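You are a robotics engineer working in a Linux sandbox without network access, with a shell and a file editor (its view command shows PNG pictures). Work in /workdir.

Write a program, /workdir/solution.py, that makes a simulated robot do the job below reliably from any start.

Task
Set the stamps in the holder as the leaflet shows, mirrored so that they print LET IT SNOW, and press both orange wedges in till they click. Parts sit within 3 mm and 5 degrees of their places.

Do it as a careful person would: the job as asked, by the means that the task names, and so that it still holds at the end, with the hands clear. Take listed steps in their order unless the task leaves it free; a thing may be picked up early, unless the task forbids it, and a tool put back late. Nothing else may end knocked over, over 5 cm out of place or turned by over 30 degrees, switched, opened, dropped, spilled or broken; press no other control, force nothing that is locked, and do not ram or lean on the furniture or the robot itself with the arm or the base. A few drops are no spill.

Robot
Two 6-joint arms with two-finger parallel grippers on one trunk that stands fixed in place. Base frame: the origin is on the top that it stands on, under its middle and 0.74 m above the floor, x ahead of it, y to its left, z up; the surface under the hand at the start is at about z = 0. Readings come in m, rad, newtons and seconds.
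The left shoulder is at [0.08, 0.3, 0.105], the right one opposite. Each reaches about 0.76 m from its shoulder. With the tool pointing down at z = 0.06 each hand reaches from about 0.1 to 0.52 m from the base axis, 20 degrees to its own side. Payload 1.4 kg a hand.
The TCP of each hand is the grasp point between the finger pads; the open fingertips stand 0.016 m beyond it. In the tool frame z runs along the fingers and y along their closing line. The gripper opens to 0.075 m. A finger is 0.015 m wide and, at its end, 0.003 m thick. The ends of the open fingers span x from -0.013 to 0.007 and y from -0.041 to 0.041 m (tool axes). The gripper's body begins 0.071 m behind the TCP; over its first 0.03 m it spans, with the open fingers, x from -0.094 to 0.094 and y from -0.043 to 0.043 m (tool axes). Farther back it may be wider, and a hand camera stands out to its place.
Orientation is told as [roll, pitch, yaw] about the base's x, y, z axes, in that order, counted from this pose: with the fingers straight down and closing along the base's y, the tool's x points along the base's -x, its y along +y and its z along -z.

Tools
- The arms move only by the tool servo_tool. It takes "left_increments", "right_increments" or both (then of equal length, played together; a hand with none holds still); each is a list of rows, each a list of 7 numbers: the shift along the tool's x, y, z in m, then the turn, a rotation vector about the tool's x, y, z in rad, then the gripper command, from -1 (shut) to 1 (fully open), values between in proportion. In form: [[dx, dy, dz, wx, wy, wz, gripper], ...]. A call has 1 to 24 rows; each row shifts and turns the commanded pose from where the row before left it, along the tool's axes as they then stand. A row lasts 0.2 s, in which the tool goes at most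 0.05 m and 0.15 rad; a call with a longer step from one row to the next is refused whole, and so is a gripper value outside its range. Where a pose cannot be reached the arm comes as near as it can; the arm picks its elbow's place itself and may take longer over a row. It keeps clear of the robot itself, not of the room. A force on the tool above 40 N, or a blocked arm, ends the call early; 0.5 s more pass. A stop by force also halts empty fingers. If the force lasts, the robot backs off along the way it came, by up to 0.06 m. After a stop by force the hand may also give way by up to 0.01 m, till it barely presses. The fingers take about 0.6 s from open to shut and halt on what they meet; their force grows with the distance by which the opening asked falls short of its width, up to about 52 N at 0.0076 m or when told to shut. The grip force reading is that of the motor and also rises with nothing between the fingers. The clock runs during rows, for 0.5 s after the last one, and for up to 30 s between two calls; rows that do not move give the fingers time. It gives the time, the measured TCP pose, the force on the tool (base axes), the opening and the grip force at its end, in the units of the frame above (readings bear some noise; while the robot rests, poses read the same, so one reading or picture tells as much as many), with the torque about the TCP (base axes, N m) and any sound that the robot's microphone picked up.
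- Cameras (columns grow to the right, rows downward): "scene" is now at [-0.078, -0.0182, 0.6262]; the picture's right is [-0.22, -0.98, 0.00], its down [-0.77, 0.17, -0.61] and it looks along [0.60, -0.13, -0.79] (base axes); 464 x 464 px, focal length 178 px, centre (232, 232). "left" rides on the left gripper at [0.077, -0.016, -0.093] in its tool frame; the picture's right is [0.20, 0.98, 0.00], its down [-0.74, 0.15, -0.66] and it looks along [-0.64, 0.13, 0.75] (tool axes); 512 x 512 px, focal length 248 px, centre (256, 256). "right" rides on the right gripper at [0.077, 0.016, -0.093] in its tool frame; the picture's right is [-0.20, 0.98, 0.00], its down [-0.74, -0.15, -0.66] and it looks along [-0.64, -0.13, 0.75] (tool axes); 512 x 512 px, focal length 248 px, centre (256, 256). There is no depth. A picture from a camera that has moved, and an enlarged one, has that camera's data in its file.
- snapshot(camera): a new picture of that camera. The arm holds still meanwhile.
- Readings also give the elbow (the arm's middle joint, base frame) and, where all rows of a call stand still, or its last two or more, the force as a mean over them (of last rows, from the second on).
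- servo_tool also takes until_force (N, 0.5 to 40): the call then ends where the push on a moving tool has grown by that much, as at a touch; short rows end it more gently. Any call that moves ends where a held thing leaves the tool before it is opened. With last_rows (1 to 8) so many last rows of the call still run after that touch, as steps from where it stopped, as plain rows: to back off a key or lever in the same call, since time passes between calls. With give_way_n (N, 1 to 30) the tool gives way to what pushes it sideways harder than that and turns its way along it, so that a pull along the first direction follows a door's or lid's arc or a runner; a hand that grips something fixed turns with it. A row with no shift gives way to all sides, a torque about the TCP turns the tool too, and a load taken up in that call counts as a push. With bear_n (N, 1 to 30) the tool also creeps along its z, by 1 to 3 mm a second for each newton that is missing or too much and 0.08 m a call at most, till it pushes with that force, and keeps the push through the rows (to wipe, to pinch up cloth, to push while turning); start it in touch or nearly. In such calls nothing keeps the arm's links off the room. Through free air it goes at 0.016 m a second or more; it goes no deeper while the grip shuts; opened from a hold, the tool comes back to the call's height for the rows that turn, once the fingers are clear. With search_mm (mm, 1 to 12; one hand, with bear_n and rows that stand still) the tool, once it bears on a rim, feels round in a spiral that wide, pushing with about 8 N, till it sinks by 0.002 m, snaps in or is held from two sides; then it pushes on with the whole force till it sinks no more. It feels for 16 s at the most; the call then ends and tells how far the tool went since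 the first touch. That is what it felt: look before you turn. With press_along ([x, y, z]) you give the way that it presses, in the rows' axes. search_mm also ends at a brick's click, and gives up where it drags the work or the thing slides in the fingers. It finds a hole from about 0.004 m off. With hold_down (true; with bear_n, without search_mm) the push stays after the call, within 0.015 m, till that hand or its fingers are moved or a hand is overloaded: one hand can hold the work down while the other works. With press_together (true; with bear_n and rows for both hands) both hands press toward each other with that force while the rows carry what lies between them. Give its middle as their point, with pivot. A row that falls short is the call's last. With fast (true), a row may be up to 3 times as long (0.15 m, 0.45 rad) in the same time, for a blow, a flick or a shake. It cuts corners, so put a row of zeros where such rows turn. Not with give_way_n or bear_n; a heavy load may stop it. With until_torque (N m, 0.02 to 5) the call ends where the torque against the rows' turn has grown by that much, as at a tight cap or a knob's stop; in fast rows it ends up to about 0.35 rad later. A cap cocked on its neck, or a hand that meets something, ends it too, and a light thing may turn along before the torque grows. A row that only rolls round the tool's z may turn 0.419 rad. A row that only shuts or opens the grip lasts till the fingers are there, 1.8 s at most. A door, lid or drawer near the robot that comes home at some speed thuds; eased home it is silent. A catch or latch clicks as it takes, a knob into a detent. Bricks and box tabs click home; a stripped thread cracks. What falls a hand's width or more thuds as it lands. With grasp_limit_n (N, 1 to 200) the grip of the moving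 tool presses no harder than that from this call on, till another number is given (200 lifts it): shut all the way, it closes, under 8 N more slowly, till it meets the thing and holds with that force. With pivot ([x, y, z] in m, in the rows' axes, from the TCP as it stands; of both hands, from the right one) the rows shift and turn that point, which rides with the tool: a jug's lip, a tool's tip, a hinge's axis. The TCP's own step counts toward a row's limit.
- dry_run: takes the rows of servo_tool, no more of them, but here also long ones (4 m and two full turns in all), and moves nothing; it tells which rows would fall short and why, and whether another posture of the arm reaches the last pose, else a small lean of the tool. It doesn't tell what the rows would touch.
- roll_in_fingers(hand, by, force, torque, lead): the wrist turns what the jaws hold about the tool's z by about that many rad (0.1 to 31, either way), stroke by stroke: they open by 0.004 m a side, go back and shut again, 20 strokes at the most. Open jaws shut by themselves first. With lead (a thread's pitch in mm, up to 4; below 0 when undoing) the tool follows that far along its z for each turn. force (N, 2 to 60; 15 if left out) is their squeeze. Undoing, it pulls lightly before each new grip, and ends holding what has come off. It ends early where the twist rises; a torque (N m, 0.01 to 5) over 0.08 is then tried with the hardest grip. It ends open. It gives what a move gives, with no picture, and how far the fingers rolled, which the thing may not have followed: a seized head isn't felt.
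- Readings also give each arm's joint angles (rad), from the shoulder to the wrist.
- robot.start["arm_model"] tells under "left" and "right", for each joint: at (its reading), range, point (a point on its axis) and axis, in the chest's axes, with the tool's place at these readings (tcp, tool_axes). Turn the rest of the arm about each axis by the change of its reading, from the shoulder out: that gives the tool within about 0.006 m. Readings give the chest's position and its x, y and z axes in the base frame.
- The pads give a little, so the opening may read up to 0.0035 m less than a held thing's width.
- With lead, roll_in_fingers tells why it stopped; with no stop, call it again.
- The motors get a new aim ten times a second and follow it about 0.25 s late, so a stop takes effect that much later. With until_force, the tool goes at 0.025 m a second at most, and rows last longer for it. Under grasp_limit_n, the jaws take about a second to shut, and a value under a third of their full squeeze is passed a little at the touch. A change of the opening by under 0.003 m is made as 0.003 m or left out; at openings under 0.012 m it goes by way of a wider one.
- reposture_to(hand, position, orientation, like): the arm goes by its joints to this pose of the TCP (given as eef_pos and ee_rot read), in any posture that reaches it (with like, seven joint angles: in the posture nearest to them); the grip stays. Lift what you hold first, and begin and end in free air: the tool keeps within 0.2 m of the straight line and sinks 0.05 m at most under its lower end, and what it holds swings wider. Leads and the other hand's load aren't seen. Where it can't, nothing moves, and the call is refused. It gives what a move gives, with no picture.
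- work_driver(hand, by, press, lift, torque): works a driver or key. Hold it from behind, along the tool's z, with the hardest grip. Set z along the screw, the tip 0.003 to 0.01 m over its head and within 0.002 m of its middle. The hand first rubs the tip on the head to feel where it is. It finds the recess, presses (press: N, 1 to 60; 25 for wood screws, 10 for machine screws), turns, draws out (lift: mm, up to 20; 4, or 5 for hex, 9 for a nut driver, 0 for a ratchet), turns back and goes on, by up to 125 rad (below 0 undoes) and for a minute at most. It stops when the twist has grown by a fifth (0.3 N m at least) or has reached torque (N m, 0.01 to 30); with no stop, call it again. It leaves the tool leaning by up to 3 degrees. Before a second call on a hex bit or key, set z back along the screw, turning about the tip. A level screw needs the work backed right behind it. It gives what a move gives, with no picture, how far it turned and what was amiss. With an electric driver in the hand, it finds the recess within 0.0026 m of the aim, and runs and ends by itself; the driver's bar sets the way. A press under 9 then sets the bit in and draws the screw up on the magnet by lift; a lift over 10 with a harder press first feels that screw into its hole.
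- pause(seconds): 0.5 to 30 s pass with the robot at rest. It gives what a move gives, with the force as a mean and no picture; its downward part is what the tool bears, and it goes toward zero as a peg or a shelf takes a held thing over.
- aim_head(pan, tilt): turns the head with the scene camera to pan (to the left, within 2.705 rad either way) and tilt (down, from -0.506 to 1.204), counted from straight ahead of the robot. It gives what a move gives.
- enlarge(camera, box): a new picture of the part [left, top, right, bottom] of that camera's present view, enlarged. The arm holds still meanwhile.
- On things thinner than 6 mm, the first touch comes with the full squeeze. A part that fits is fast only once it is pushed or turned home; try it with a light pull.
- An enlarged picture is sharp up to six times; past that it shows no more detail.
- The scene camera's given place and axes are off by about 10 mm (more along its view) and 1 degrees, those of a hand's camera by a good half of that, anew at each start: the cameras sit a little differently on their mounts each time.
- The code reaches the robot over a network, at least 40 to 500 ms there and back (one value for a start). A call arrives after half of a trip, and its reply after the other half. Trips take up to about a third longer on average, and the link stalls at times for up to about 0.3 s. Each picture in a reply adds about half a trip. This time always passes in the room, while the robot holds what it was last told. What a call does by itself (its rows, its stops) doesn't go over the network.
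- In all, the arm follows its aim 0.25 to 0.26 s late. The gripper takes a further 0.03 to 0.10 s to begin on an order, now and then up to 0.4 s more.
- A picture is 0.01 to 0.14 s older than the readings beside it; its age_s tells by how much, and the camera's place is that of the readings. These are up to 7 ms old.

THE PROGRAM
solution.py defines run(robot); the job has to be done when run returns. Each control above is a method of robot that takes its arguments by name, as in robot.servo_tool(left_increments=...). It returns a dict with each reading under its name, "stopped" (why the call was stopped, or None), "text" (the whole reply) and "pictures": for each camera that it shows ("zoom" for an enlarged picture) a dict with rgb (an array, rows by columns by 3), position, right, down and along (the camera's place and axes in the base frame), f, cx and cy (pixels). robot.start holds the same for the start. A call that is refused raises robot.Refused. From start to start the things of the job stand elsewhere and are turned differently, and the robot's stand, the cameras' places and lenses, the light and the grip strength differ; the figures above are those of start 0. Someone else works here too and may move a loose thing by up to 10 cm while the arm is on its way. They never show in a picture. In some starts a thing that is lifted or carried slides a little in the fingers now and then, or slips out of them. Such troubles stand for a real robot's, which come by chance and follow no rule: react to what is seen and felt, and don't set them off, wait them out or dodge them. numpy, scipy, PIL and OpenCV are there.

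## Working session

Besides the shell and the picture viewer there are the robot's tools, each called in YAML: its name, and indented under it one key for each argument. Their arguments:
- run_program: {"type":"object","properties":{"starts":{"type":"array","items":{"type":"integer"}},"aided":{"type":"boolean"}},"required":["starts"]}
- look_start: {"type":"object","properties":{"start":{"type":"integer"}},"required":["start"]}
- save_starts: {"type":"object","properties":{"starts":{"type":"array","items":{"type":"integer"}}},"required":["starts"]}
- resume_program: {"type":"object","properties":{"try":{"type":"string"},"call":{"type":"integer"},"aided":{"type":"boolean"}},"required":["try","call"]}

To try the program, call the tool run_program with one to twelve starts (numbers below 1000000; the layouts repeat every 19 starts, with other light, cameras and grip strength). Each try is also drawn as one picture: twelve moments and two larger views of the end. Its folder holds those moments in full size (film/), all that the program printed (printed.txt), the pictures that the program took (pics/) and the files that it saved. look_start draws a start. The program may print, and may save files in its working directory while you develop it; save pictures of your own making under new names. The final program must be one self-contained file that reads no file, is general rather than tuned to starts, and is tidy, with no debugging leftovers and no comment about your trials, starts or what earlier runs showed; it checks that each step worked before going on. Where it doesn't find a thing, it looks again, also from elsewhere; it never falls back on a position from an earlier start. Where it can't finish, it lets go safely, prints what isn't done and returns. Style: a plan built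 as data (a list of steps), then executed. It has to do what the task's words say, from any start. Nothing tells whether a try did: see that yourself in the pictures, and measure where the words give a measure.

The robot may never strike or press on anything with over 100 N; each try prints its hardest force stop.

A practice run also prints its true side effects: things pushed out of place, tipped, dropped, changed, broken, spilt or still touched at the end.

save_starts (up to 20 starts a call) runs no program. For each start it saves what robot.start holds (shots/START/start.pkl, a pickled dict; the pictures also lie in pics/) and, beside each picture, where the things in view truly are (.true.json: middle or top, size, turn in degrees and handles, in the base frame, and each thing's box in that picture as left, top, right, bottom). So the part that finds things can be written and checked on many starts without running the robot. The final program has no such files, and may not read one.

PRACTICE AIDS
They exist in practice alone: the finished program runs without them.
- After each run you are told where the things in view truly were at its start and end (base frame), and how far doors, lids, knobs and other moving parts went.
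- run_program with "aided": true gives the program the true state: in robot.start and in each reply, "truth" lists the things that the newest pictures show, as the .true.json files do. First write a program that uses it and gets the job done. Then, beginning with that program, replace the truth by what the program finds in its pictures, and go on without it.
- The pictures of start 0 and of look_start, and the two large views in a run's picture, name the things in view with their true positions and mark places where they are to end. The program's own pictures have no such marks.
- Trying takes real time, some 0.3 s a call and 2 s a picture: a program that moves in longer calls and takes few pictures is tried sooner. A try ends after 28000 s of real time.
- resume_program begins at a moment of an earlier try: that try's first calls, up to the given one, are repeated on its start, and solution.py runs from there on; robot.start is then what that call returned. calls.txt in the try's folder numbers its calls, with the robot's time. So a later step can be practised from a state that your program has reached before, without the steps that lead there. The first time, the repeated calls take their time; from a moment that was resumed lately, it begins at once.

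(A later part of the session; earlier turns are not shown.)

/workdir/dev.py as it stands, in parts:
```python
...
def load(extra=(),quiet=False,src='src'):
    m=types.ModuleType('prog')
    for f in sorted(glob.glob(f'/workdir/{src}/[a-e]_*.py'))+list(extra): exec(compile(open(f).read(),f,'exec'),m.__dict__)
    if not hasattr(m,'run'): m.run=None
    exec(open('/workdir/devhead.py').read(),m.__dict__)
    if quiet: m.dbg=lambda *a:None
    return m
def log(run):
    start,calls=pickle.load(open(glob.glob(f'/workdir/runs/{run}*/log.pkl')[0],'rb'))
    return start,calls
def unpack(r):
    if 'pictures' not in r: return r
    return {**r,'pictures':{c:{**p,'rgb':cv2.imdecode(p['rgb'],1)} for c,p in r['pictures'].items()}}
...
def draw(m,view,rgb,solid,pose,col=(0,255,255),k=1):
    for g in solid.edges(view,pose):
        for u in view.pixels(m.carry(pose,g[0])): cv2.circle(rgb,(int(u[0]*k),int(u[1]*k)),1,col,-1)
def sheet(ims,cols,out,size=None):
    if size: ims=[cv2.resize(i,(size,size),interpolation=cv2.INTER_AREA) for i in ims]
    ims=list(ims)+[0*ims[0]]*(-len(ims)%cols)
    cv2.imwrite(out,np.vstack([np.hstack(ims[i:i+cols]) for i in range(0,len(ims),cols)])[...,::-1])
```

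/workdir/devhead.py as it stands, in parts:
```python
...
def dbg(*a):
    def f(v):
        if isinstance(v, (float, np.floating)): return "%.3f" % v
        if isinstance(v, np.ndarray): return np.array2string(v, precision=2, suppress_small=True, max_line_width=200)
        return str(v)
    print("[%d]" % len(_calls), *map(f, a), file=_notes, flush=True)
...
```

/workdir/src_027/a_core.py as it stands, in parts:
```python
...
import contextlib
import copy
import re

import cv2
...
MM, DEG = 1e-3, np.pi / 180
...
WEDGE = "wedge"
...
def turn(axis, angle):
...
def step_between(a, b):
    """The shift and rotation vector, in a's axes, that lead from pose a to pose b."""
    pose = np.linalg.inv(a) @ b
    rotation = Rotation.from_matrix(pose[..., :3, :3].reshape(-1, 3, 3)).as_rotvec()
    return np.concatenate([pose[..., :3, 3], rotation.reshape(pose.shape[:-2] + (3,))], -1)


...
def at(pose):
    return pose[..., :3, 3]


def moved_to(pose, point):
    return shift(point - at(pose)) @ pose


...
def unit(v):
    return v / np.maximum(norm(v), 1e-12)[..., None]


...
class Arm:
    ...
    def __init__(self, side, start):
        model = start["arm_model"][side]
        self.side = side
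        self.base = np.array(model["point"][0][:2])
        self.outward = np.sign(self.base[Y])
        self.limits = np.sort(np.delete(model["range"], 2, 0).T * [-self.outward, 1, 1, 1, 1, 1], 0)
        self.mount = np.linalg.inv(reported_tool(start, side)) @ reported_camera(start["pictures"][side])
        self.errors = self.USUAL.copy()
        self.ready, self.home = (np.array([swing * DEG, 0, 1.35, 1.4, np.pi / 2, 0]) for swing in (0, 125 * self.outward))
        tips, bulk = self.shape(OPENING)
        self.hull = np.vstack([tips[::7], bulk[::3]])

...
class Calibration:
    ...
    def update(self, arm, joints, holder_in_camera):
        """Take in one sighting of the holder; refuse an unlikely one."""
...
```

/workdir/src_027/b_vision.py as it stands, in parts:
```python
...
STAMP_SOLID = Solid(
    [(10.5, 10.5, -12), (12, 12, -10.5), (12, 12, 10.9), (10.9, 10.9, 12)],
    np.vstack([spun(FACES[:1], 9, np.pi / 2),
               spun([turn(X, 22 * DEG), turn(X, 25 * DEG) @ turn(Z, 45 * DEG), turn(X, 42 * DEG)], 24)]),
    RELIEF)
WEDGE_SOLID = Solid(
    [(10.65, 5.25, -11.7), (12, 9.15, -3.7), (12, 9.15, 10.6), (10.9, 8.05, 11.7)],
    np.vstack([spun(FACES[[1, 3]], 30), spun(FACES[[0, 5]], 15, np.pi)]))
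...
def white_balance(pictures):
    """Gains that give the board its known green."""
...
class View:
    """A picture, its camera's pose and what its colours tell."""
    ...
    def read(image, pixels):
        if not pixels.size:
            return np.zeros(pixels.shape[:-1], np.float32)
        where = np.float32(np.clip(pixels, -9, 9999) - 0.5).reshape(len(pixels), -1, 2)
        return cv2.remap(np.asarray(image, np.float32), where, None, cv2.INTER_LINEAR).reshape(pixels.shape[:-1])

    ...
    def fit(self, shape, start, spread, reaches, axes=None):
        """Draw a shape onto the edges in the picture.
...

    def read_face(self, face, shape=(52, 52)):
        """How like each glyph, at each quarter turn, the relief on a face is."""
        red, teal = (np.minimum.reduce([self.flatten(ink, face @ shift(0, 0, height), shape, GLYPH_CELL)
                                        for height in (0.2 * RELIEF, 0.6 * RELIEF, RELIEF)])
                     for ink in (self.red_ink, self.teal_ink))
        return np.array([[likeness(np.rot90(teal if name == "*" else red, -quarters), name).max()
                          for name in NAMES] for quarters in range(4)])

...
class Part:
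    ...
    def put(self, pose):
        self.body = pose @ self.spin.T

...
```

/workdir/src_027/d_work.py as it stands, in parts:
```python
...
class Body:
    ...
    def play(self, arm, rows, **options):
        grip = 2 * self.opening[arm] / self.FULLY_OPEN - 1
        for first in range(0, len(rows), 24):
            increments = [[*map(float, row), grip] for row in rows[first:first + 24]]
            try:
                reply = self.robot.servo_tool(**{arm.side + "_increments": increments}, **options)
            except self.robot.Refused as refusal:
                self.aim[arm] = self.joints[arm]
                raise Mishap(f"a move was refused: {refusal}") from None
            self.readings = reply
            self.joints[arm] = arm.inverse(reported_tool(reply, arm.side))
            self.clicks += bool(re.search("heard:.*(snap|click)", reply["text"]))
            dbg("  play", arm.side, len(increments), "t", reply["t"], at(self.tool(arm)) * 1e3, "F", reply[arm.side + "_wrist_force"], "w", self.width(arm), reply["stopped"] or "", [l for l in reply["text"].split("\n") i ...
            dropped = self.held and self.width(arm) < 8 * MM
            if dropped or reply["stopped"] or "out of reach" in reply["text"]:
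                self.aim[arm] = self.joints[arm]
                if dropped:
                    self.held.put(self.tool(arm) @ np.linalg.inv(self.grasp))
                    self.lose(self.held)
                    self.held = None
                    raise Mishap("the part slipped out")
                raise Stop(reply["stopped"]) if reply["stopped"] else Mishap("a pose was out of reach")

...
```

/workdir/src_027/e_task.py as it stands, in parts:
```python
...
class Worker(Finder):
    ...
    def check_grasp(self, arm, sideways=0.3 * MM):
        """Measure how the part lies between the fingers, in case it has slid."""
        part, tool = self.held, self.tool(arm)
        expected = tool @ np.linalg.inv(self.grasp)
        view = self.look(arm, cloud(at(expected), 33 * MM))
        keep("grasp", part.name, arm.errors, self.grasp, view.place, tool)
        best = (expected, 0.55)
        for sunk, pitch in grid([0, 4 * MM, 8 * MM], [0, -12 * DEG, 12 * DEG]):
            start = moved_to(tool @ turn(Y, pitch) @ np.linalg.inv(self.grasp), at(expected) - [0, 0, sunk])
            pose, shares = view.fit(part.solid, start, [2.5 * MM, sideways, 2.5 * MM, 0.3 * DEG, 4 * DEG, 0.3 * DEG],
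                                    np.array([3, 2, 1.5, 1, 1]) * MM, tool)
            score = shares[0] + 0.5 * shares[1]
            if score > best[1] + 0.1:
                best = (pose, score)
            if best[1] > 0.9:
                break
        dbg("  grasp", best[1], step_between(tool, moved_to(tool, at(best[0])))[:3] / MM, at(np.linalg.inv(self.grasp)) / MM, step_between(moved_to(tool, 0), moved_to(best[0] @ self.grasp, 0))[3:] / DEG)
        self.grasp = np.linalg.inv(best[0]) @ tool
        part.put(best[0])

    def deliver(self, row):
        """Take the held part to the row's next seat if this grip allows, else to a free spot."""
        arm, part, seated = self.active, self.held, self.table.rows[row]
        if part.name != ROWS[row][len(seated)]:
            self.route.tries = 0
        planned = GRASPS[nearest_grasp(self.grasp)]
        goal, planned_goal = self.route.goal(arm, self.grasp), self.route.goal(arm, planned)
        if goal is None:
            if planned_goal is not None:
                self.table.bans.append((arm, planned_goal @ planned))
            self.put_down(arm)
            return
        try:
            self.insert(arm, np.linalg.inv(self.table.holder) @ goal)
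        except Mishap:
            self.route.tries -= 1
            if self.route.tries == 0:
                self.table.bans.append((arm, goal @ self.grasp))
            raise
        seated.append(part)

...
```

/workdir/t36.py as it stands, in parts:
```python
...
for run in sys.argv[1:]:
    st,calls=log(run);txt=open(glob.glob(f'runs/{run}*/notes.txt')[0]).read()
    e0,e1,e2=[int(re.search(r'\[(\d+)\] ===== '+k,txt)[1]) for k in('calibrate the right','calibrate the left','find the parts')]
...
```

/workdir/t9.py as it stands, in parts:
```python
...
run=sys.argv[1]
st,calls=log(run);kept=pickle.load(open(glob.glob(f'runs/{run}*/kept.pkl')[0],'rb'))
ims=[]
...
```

View /workdir/pics/fit.png

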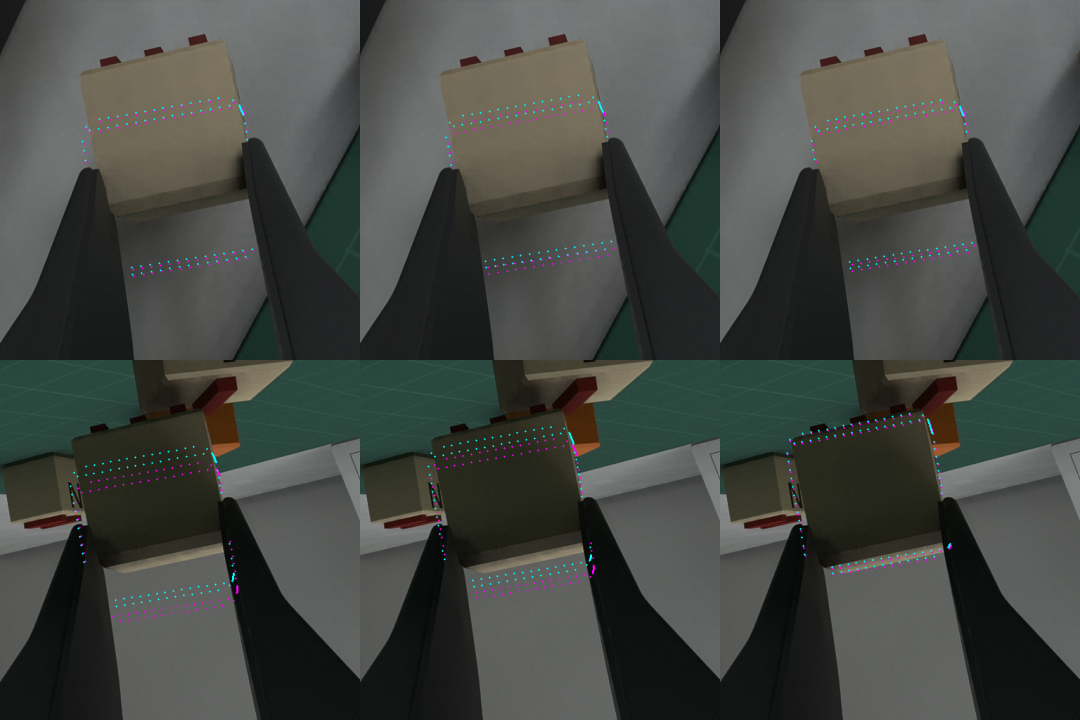

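```bash
cd /workdir; python3 - <<'E'
p='src/e_task.py';s=open(p).read()
old=s[s.index("        best = (expected, 0.55)"):s.index("        dbg(\"  grasp\"")]
new='''        pose = view.find_held(part.solid, expected, tool, sideways)
'''
s=s.replace(old,new)
old=s[s.index("        dbg(\"  grasp\""):s.index("    def deliver(")]
new='''        dbg("  grasp", at(np.linalg.inv(tool) @ pose) / MM, at(np.linalg.inv(self.grasp)) / MM, step_between(moved_to(tool, 0), moved_to(pose @ self.grasp, 0))[3:] / DEG)
        self.grasp = np.linalg.inv(pose) @ tool
        part.put(pose)

'''
s=s.replace(old,new);open(p,'w').write(s)
p='src/b_vision.py';s=open(p).read()
s=s.replace('''    def read_face(self, face''','''    def find_held(self, solid, expected, tool, sideways):
        """The pose of a part between the fingers, where it may have sunk, slid or swung; else the expected one."""
        across = unit(np.cross(at(expected) - at(self.place), tool[:3, Y]))
        slides = np.vstack([np.outer([0, 4, 8], [0, 0, -1]), np.outer([4, -4, 8, -8], across)]) * MM
        spread = [2.5 * MM, sideways, 2.5 * MM, 0.3 * DEG, 4 * DEG, 0.3 * DEG]
        best = (0.55, expected)
        for slide, pitch in itertools.product(slides, [0, -12 * DEG, 12 * DEG]):
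            start = moved_to(tool @ turn(Y, pitch) @ np.linalg.inv(tool) @ expected, at(expected) + slide)
            pose, (outline, creases) = self.fit(solid, start, spread, np.array([3, 2, 1.5, 1, 1]) * MM, tool)
            if outline + 0.5 * creases > best[0] + 0.1:
                best = (outline + 0.5 * creases, pose)
            if best[0] > 0.9:
                break
        dbg("  held", best[0])
        return best[1]

    def read_face(self, face''');open(p,'w').write(s)
p='src/a_core.py';s=open(p).read()
s=s.replace("import copy\n","import copy\nimport itertools\n");open(p,'w').write(s)
E
cat > t41.py <<'E'
from dev import *
import re
m=load(quiet=True);globals().update({k:v for k,v in m.__dict__.items() if k[0]!='_' and k!='log'})
sc=[];m.dbg=lambda *a:sc.append(a[1]);ims=[]
for d in sorted(glob.glob('runs/02[4-7]*')):
    txt=open(d+'/notes.txt').read();low={int(c):float(s) for c,s in re.findall(r'\[(\d+)\]   grasp (\S+)',txt) if float(s)<.8}
    if not low: continue
    st,calls=pickle.load(open(d+'/log.pkl','rb'));G={}
    for n,k,r in calls:
        if n=='enlarge' and k['camera'] not in G: G[k['camera']]=white_balance([unpack(r)['pictures']['zoom']])
    for k in pickle.load(open(d+'/kept.pkl','rb')):
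        if k[1]=='grasp' and k[0] in low:
            c,_,name,err,g,place,tool=k;p=unpack(calls[c-1][2])['pictures']['zoom'];v=View(p,place,G[calls[c-1][1]['camera']])
            S=WEDGE_SOLID if name==WEDGE else STAMP_SOLID;e=tool@np.linalg.inv(g);pose=v.find_held(S,e,tool,2*MM if calls[c-3][1].get(calls[c-1][1]['camera']+'_increments',[[0]*7])[0][:6]==[0]*6 else .3*MM)
            print(d[-3:],c,name,low[c],'->%.2f'%sc[-1],(at(np.linalg.inv(tool)@pose)-at(np.linalg.inv(g)))*1e3,end=' | ')
            rgb=np.uint8(255*(p['rgb']/255.)**.7);draw(m,v,rgb,S,pose);cv2.putText(rgb,f'{d[-3:]}:{c} {sc[-1]:.2f}',(5,40),0,1.4,(255,255,0),3);ims.append(rgb)
sheet(ims,7,'pics/fit.png',210)
E
python3 t41.py
```

```text
152 249 None 0.71 ->0.71 [0.44 0.23 0.8 ] | 152 252 None 0.775 ->0.77 [-0.05  0.03  0.12] | 152 499 None 0.701 ->0.70 [ 2.1   1.21 -0.45] | 152 501 None 0.799 ->0.87 [-1.66 -0.71  1.07] | 152 821 O 0.55 ->0.55 [ 0. -0.  0.] | 152 927 W 0.678 ->0.68 [0.1  0.09 0.09] | 152 985 * 0.55 ->0.55 [ 0. -0. -0.] | 153 264 T 0.722 ->0.72 [-2.53  0.16  0.54] | 153 384 wedge 0.789 ->0.79 [-0.06 -0.11  0.25] | 154 139 E 0.55 ->0.69 [-2.47  0.08 -1.26] | 155 297 None 0.656 ->0.66 [ 1.44  0.3  -0.29] | 155 714 N 0.764 ->0.76 [ 3.03  0.73 -2.09] | 155 744 wedge 0.55 ->0.55 [-0.  0. -0.] | 155 746 wedge 0.78 ->0.77 [-0.95  0.15  0.41] | 161 545 * 0.651 ->0.65 [ 4.21  0.07 -0.12] | 161 547 * 0.55 ->0.80 [-3.46  0.45 -1.43] | 156 355 wedge 0.756 ->0.76 [-0.43  0.02  0.51] | 162 446 * 0.55 ->0.55 [-0.  0.  0.] | 164 508 wedge 0.685 ->0.68 [-1.15 -0.53  0.58] | 165 453 wedge 0.789 ->0.80 [-0.32 -0.15  0.19] | 170 440 W 0.783 ->0.78 [-0.23 -0.04  0.08] | 177 425 * 0.697 ->0.70 [-0.07 -0.47  1.06] | 167 162 None 0.697 ->0.70 [1.32 1.29 1.19] | 171 119 None 0.55 ->0.88 [ 6.69 -0.66  5.02]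 | 171 121 None 0.55 ->0.55 [ 0. -0.  0.] | 171 515 W 0.678 ->0.68 [-0.02  0.01 -0.34] | 172 98 E 0.731 ->0.73 [-0.16  0.04  0.48] | 172 144 * 0.724 ->0.72 [-0.14 -0.01  0.06] | 172 249 wedge 0.721 ->0.73 [-1.12 -0.15  1.3 ] | 182 509 * 0.55 ->0.55 [0. 0. 0.] | 182 512 * 0.55 ->0.55 [-0.  0.  0.] | 
```

View /workdir/pics/fit.png

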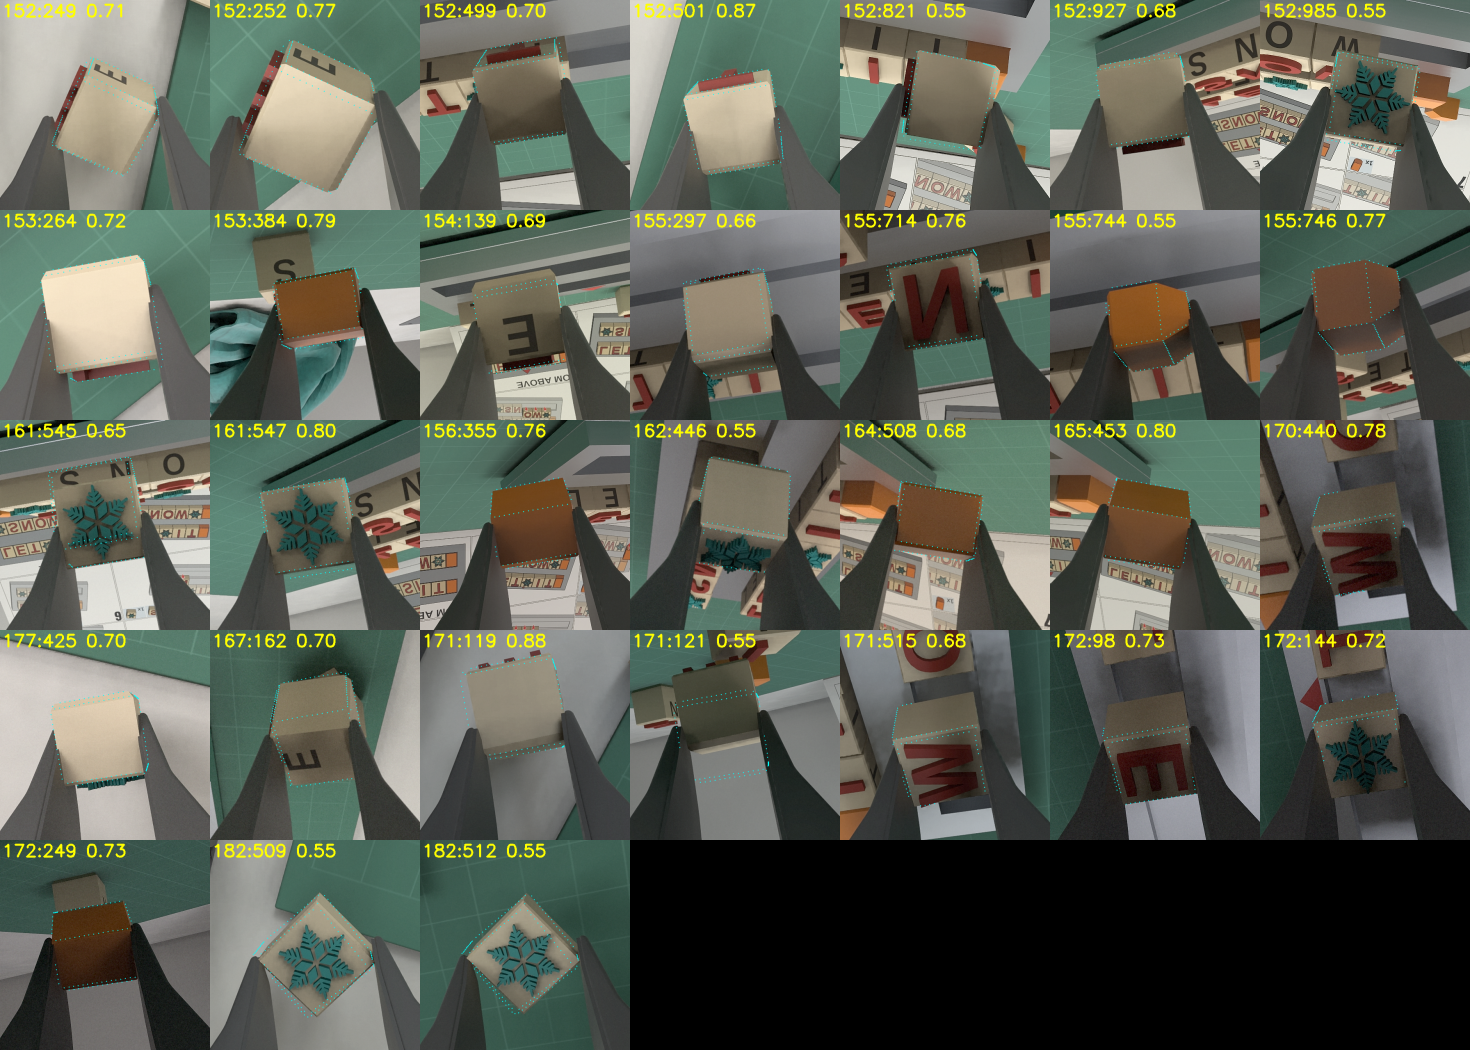

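```bash
cd /workdir && ls && wc -l src/*.py && cat mk.py && cat lint.py
```

```text
an1.pkl
an1.py
an2.py
an3.py
an4.py
an5.py
an6.py
an7.py
base.py
data
dev.py
devhead.py
ef.py
fin.py
kin.py
lint.py
mk.py
mkdata.py
mont.py
o1.txt
o19.txt
o2.txt
old_fingertips.txt
pics
reads.pkl
reg_d.pkl
reg_new.pkl
reg_old.pkl
runs
selfb.pkl
selfc.pkl
shots
solution.py
solution_dev_bak.py
src
src_019
src_021
src_023
src_024
src_025
src_026
src_027
start0
t1.py
t10.py
t11.py
t12.py
t13.py
t14.py
t15.py
t16.py
t17.py
t18.py
t19.py
t2.py
t20.py
t21.py
t22.py
t23.py
t24.py
t25.py
t26.py
t27.py
t28.py
t29.py
t3.py
t30.py
t31.py
t32.py
t33.py
t34.py
t35.py
t36.py
t37.py
t38.py
t39.py
t4.py
t40.py
t41.py
t5.py
t6.py
t7.py
t8.py
t9.py
v.pkl
x_cap.py
x_drop.py
x_move.py
x_probe.py
x_row.py
x_self.py
x_self2.py
x_short.py
  342 src/a_core.py
  468 src/b_vision.py
  302 src/c_plan.py
  401 src/d_work.py
  342 src/e_task.py
 1855 total
import sys,glob,re
src=''.join(open(f).read() for f in sorted(glob.glob('/workdir/src/[a-e]_*.py')))
if len(sys.argv)>1 and sys.argv[1]=='final':
    src=''.join(l for l in src.splitlines(True) if not l.strip().startswith(('dbg(','keep(')))
else:
    for extra in sys.argv[1:]: src+='\n\n'+open(extra).read()
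    src+='\n\n'+open('/workdir/devhead.py').read()
open('/workdir/solution.py','w').write(src)
import ast,sys,re
src=open(sys.argv[1]).read();t=ast.parse(src)
for f in ast.walk(t):
    if isinstance(f,ast.FunctionDef):
        st={n.id for n in ast.walk(f) if isinstance(n,ast.Name) and isinstance(n.ctx,ast.Store)}|{h.name for h in ast.walk(f) if isinstance(h,ast.ExceptHandler) and h.name}|{a.arg for a in f.args.args}
        ld={n.id for n in ast.walk(f) if isinstance(n,ast.Name) and isinstance(n.ctx,ast.Load)}
        u=st-ld-{'_','self'}
        if u: print('unused',f.name,f.lineno,u)
        if len(re.findall(r'\b'+f.name+r'\b',src))<2 and f.name not in('run','__init__'): print('uncalled',f.name)
for n in {n.id for n in ast.walk(t) if isinstance(n,ast.Name) and n.id.isupper()}|{n.attr for n in ast.walk(t) if isinstance(n,ast.Attribute) and isinstance(n.ctx,ast.Store)}:
    if len(re.findall(r'\b'+n+r'\b',src))<2: print('once',n)
print([l for l in src.splitlines() if re.search(r'\b(dbg|keep)\(|open\(|truth',l)])
```

```bash
cd /workdir && cat src/a_core.py
```

```text
"""Set the stamps for LET IT SNOW in their holder and lock both rows with the wedges.

The arms are first calibrated by looking at the holder.  Every part is then found and read,
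turned or handed over by way of a free spot where one grip cannot do it, and set under the
hand camera.  Poses are 4 x 4 matrices in metres.  The holder's frame lies in the middle of
its top, with x toward the red arrow and y to the left; a part that is set has the same axes.
"""
import contextlib
import copy
import itertools
import re

import cv2
import numpy as np
from scipy.ndimage import gaussian_filter1d
from scipy.spatial import ConvexHull, cKDTree
from scipy.spatial.transform import Rotation

MM, DEG = 1e-3, np.pi / 180
X, Y, Z = range(3)

# The leaflet's rows, back one first, each from the right end; * is a snowflake.
WEDGE = "wedge"
ROWS = ([*"LET*IT", WEDGE], [*"*SNOW*", WEDGE])
KIT = ROWS[0] + ROWS[1]

BOARD_HALF, BOARD_TOP = (170 * MM, 340 * MM), 8 * MM
HOLDER_HALF, HOLDER_TOP = (48.4 * MM, 95.6 * MM), 27 * MM
SLOT_X, SLOT_HALF, SLOT_DEPTH = (22.8 * MM, -22.8 * MM), (12.4 * MM, 81.35 * MM), 10 * MM
STAMP_SIDE, RELIEF = 24 * MM, 2.5 * MM
LEAFLET_SLOPE, LEAFLET_TOP, SHIRT_TOP = 2.0, 0.27, 0.11
MAST = np.array([[0, 0, 0], [-0.16, 0, 0.6]])


class Trouble(Exception):
    """A step could not be done."""


# ---------------------------------------------------------------------------- geometry

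def turn(axis, angle):
    angle = np.asarray(angle, float)
    i, j = (axis + 1) % 3, (axis + 2) % 3
    pose = np.zeros(angle.shape + (4, 4)) + np.eye(4)
    pose[..., i, i] = pose[..., j, j] = np.cos(angle)
    pose[..., j, i], pose[..., i, j] = np.sin(angle), -np.sin(angle)
    return pose


def shift(x, y=None, z=None):
    by = np.asarray(x, float) if y is None else vectors(x, y, z)
    pose = np.zeros(by.shape[:-1] + (4, 4)) + np.eye(4)
    pose[..., :3, 3] = by
    return pose


def vectors(*parts):
    return np.stack(np.broadcast_arrays(*parts), -1).astype(float)


def twist(step):
    """The pose for a shift and a rotation vector."""
    step = np.asarray(step, float)
    pose = shift(step[..., :3])
    rotation = Rotation.from_rotvec(step[..., 3:].reshape(-1, 3)).as_matrix()
    pose[..., :3, :3] = rotation.reshape(step.shape[:-1] + (3, 3))
    return pose


def step_between(a, b):
    """The shift and rotation vector, in a's axes, that lead from pose a to pose b."""
    pose = np.linalg.inv(a) @ b
    rotation = Rotation.from_matrix(pose[..., :3, :3].reshape(-1, 3, 3)).as_rotvec()
    return np.concatenate([pose[..., :3, 3], rotation.reshape(pose.shape[:-2] + (3,))], -1)


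def apart(a, b):
    """Distance and angle between poses."""
    step = step_between(a, b)
    return norm(step[..., :3]), norm(step[..., 3:])


def carry(pose, points):
    return points @ np.swapaxes(pose[..., :3, :3], -1, -2) + pose[..., None, :3, 3]


def at(pose):
    return pose[..., :3, 3]


def moved_to(pose, point):
    return shift(point - at(pose)) @ pose


def swivelled(pose, angle):
    return moved_to(turn(Z, angle) @ pose, at(pose))


def norm(v):
    return np.linalg.norm(v, axis=-1)


def unit(v):
    return v / np.maximum(norm(v), 1e-12)[..., None]


def gap(points, a, b):
    """The least distance from some points to the line between a and b."""
    way, points = (b - a)[..., None, :], points - a[..., None, :]
    share = np.clip((points * way).sum(-1) / (way * way).sum(-1), 0, 1)
    return norm(points - share[..., None] * way).min(-1)


def grid(*axes):
    return vectors(*np.meshgrid(*axes, indexing="ij")).reshape(-1, len(axes))


def rectangle(half_x, half_y, z=0.0):
    return vectors(np.array([1, 1, -1, -1]) * half_x, np.array([-1, 1, 1, -1]) * half_y, z)


def cloud(point, radius):
    """Six points that stand round a point."""
    return point + radius * np.vstack([np.eye(3), -np.eye(3)])


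def polyline(corners, spacing):
    """Evenly spaced points along a line through the corners."""
    corners = np.asarray(corners, float)
    run = np.r_[0, np.cumsum(norm(np.diff(corners, axis=0)))]
    where = np.linspace(0, run[-1], int(run[-1] / spacing) + 2)
    return vectors(*(np.interp(where, run, column) for column in corners.T))


def disc(radius):
    return cv2.getStructuringElement(cv2.MORPH_ELLIPSE, (2 * int(radius) + 1,) * 2)


def top_of(options):
    return max(options, key=lambda option: option[0])


def outlines(mask):
    return cv2.findContours(mask, cv2.RETR_EXTERNAL, cv2.CHAIN_APPROX_SIMPLE)[0]


DOWN = turn(Y, np.pi)
FACES = np.array([np.eye(4), turn(X, np.pi / 2), turn(X, -np.pi / 2),
                  turn(Y, np.pi / 2), turn(Y, -np.pi / 2), turn(X, np.pi)]).round()
CUBE_TURNS = (FACES[:, None] @ turn(Z, np.arange(4) * np.pi / 2)).round().reshape(24, 4, 4)
HALF_TURNS = CUBE_TURNS[[0, 2]]


def nearest(poses, other):
    """Of some poses, the one that is turned most like another."""
    return poses[np.argmax((poses[:, :3, :3] * other[:3, :3]).sum((1, 2)))]


def level(pose):
    """The pose with the axis that is most nearly upright set upright."""
    up = pose[:3, np.argmax(abs(pose[Z, :3]))]
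    axis = np.cross(up * np.sign(up[Z]), [0, 0, 1])
    lean = unit(axis) * np.arcsin(min(norm(axis), 1))
    return moved_to(twist(np.r_[0, 0, 0, lean]) @ pose, at(pose))


# ---------------------------------------------------------------------------- the arms

def reported_camera(picture):
    pose = shift(picture["position"])
    axes = np.array([picture[axis] for axis in ("right", "down", "along")]).T
    pose[:3, :3] = Rotation.from_matrix(axes).as_matrix()
    return pose


def reported_tool(readings, side):
    roll, pitch, yaw = readings[side + "_ee_rot"]
    return shift(readings[side + "_eef_pos"]) @ turn(Z, yaw) @ turn(Y, pitch) @ turn(X, roll) @ DOWN


class Arm:
    """Kinematics of one arm, with the errors that set its true pose apart from its readings."""

    SHOULDER, LINKS, BEND = (0.02, 0.105), np.array([0.264, 0.2522, 0.074]), 0.2402
    TIP = shift(0.0436, 0, 0.1664)
    # Errors: six joint offsets, four joints' sag per N m of load, the camera's seat on its mount.
    USUAL = np.r_[[0] * 6, np.array([0, 0, 0.58, 0.58]) * DEG, [0] * 6]
    SPREAD = np.r_[[1.6 * DEG] * 6, np.array([0.08, 0.12, 0.12, 0.12]) * DEG, [6 * MM] * 3, [0.5 * DEG] * 3]

    def __init__(self, side, start):
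        model = start["arm_model"][side]
        self.side = side
        self.base = np.array(model["point"][0][:2])
        self.outward = np.sign(self.base[Y])
        self.limits = np.sort(np.delete(model["range"], 2, 0).T * [-self.outward, 1, 1, 1, 1, 1], 0)
        self.mount = np.linalg.inv(reported_tool(start, side)) @ reported_camera(start["pictures"][side])
        self.errors = self.USUAL.copy()
        self.ready, self.home = (np.array([swing * DEG, 0, 1.35, 1.4, np.pi / 2, 0]) for swing in (0, 125 * self.outward))
        tips, bulk = self.shape(OPENING)
        self.hull = np.vstack([tips[::7], bulk[::3]])

    def chain(self, joints):
        """The radii and heights of shoulder, elbow, forearm's end and wrist, and the wrist's and tool's poses."""
        swing, lift, bend, pitch, roll, spin = np.moveaxis(joints, -1, 0)
        lean = vectors(0, lift, lift + bend - self.BEND, lift + bend + pitch)
        radii = self.SHOULDER[0] + np.cumsum(np.r_[0, self.LINKS] * np.sin(lean), -1)
        heights = self.SHOULDER[1] + np.cumsum(np.r_[0, self.LINKS] * np.cos(lean), -1)
        wrist = (shift(*self.base, 0) @ turn(Z, swing) @ shift(radii[..., 3], 0, heights[..., 3])
                 @ turn(Y, lean[..., 3] - np.pi))
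        return radii, heights, wrist, wrist @ turn(X, np.pi / 2 - roll) @ DOWN @ turn(Z, spin) @ self.TIP

    def forward(self, joints):
        return self.chain(joints)[3]

    def inverse(self, tool):
        """Joint angles for tool poses; not a number where the arm is too short."""
        flange = tool @ np.linalg.inv(DOWN @ self.TIP)
        x, y = np.moveaxis(at(flange)[..., :2] - self.base, -1, 0)
        swing = np.arctan2(y, x)
        hand = turn(Z, -swing) @ flange
        lean = np.pi + np.arctan2(hand[..., 0, 2], hand[..., 2, 2])
        upper, fore, last = self.LINKS
        out = np.hypot(x, y) - self.SHOULDER[0] - last * np.sin(lean)
        up = at(flange)[..., Z] - self.SHOULDER[1] - last * np.cos(lean)
        with np.errstate(invalid="ignore"):
            bend = np.arccos((out ** 2 + up ** 2 - upper ** 2 - fore ** 2) / (2 * upper * fore))
        lift = np.arctan2(out, up) - np.arctan2(fore * np.sin(bend), upper + fore * np.cos(bend))
        bend = bend + self.BEND
        return vectors(swing, lift, bend, lean - lift - bend, np.arccos(np.clip(-hand[..., 1, 2], -1, 1)),
                       -np.arctan2(hand[..., 1, 0], hand[..., 1, 1]))

    def misreading(self, joints, errors):
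        """How far the joints truly stand from their readings."""
        radii, _, wrist, tool = self.chain(joints)
        hand = at(tool) - 0.11 * tool[..., :3, Z]
        along = vectors(np.cos(joints[..., 0]), np.sin(joints[..., 0]))
        weights = [(12, radii[..., :2].mean(-1)), (10, radii[..., 1:3].mean(-1)), (4, radii[..., 3]),
                   (9, ((hand[..., :2] - self.base) * along).sum(-1))]
        loads = [sum(weight * (radius - radii[..., i]) for weight, radius in weights[i:]) for i in range(3)]
        loads.append((np.cross(hand - at(wrist), [0, 0, 9]) * wrist[..., :3, X]).sum(-1))
        sag = errors[..., 6:10] * vectors(*loads)
        return errors[..., :6] + vectors(0, *np.moveaxis(sag, -1, 0), 0)

    def tool(self, joints, errors=None):
        return self.forward(joints + self.misreading(joints, self.errors if errors is None else errors))

    def eye(self, errors=None):
        """The camera's pose in the tool's frame."""
        return self.mount @ twist((self.errors if errors is None else errors)[..., 10:])

    def joints_for(self, tool):
        """The readings at which the tool truly has this pose."""
        true = self.inverse(tool)
        return true - self.misreading(true - self.errors[:6], self.errors)

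    def slack(self, joints):
        """How far the joints stay inside their ranges; negative where they do not."""
        room = np.minimum(joints - self.limits[0], self.limits[1] - joints).min(-1)
        return np.nan_to_num(np.minimum(room, joints[..., 2] - self.BEND - 0.3), nan=-1.0)

    def room(self, joints):
        """How far the arm keeps from itself, from the head's mast and from the other arm at home."""
        radii, heights, _, tool = self.chain(joints)
        links = carry(shift(*self.base, 0) @ turn(Z, joints[..., 0]), vectors(radii, 0, heights))
        shoulder, elbow, forearm_end, _ = np.moveaxis(links, -2, 0)
        forearm, hand = np.linspace(elbow, forearm_end, 8, axis=-2), carry(tool, self.hull)
        foot, other = vectors(*self.base, [0, self.SHOULDER[1]]), vectors(*self.base * [1, -1], [0, 0.4])
        plate = vectors(self.base[X], self.base[Y] + np.array([-68, 68]) * MM, 30 * MM)
        return np.minimum.reduce([gap(hand, *foot) - 58 * MM, gap(hand, *plate) - 48 * MM,
                                  gap(hand, shoulder, elbow) - 46 * MM, gap(hand, *other) - 48 * MM,
                                  gap(hand, *MAST) - 44 * MM, gap(forearm, *MAST) - 70 * MM])

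    def shape(self, opening):
        """Points on the hand in the tool's frame: those of the fingertips, and all the others."""
        tips, bulk = [], []
        for z, back, thick in FINGER:
            xs = np.linspace(back, 7.5, int((7.5 - back) / (5 if z > -10 else 12)) + 2)
            ys = np.outer([-1, 1], opening / MM / 2 + np.array([0, thick])).ravel()
            (tips if z > -10 else bulk).append(grid(xs, ys, [z]) * MM)
        bulk.append(grid(np.linspace(-97, 10, 8), np.linspace(-50, 50, 7), [-58]) * MM)
        bulk.append(grid([-97, -45, 10], [-50, 0, 50], [-80, -105]) * MM)
        bulk.append(grid([-85, -44, 0], [-40, 0, 40], [-140, -190]) * MM)
        bulk.append(carry(self.mount, grid([-20, 0, 20], [-20, 0, 20], [-28, 2]) * MM))
        return np.vstack(tips), np.vstack(bulk)


OPENING = 34 * MM
# A finger's sections in mm: z, the x of its back edge, its thickness.
FINGER = ((16, -11, 3), (12, -13, 4), (8, -15, 5), (4, -17, 6.5), (-4, -23, 9), (-12, -29, 12),
          (-20, -36, 16), (-29, -46, 25), (-38, -56, 28), (-45, -70, 28), (-52, -96, 28))


class Calibration:
    """A Kalman filter over both arms' errors and the holder's place on the board."""

    def __init__(self, arms, holder):
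        self.arms = arms
        place = [holder[X, 3], holder[Y, 3], np.arctan2(holder[Y, X], holder[X, X])]
        self.state = np.r_[Arm.USUAL, Arm.USUAL, place]
        self.cover = np.diag(np.r_[Arm.SPREAD, Arm.SPREAD, 15 * MM, 15 * MM, 1.2 * DEG] ** 2)

    def holder(self, state):
        x, y, yaw = np.moveaxis(state[..., -3:], -1, 0)
        return shift(x, y, HOLDER_TOP) @ turn(Z, yaw)

    def errors(self, arm, state):
        first = self.arms.index(arm) * len(Arm.USUAL)
        return state[..., first:first + len(Arm.USUAL)]

    def update(self, arm, joints, holder_in_camera):
        """Take in one sighting of the holder; refuse an unlikely one."""
        state = self.state
        for _ in range(3):
            trials = state + np.vstack([0 * state, 1e-6 * np.eye(len(state))])
            errors = self.errors(arm, trials)
            seen = arm.tool(joints, errors) @ arm.eye(errors) @ holder_in_camera
            misfits = step_between(self.holder(trials), seen) / np.repeat([0.9 * MM, 0.25 * DEG], 3)
            slope = (misfits[1:] - misfits[0]).T / 1e-6
            surprise = misfits[0] + slope @ (self.state - state)
            trust = np.linalg.inv(slope @ self.cover @ slope.T + np.eye(len(surprise)))
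            gain = self.cover @ slope.T @ trust
            state = self.state - gain @ surprise
        dbg("update", surprise @ trust @ surprise, surprise)
        if surprise @ trust @ surprise > 50:
            return False
        self.state, self.cover = state, self.cover - gain @ slope @ self.cover
        return True

    def after(self, arm, sightings):
        """The calibration that follows from the newest sighting and all that agree with it, and their number.

        If the newest one is unlikely, the holder is taken to have been moved.
        """
        result = copy.copy(self)
        agreeing = result.update(arm, *sightings[-1])
        if not agreeing:
            result.cover = result.cover + np.diag(np.r_[0 * self.state[:-3], 0.1, 0.1, 0.5] ** 2)
            agreeing = result.update(arm, *sightings[-1])
        if not agreeing:
            return self, 0
        return result, 1 + sum(result.update(arm, *sighting) for sighting in sightings[-2::-1])
```

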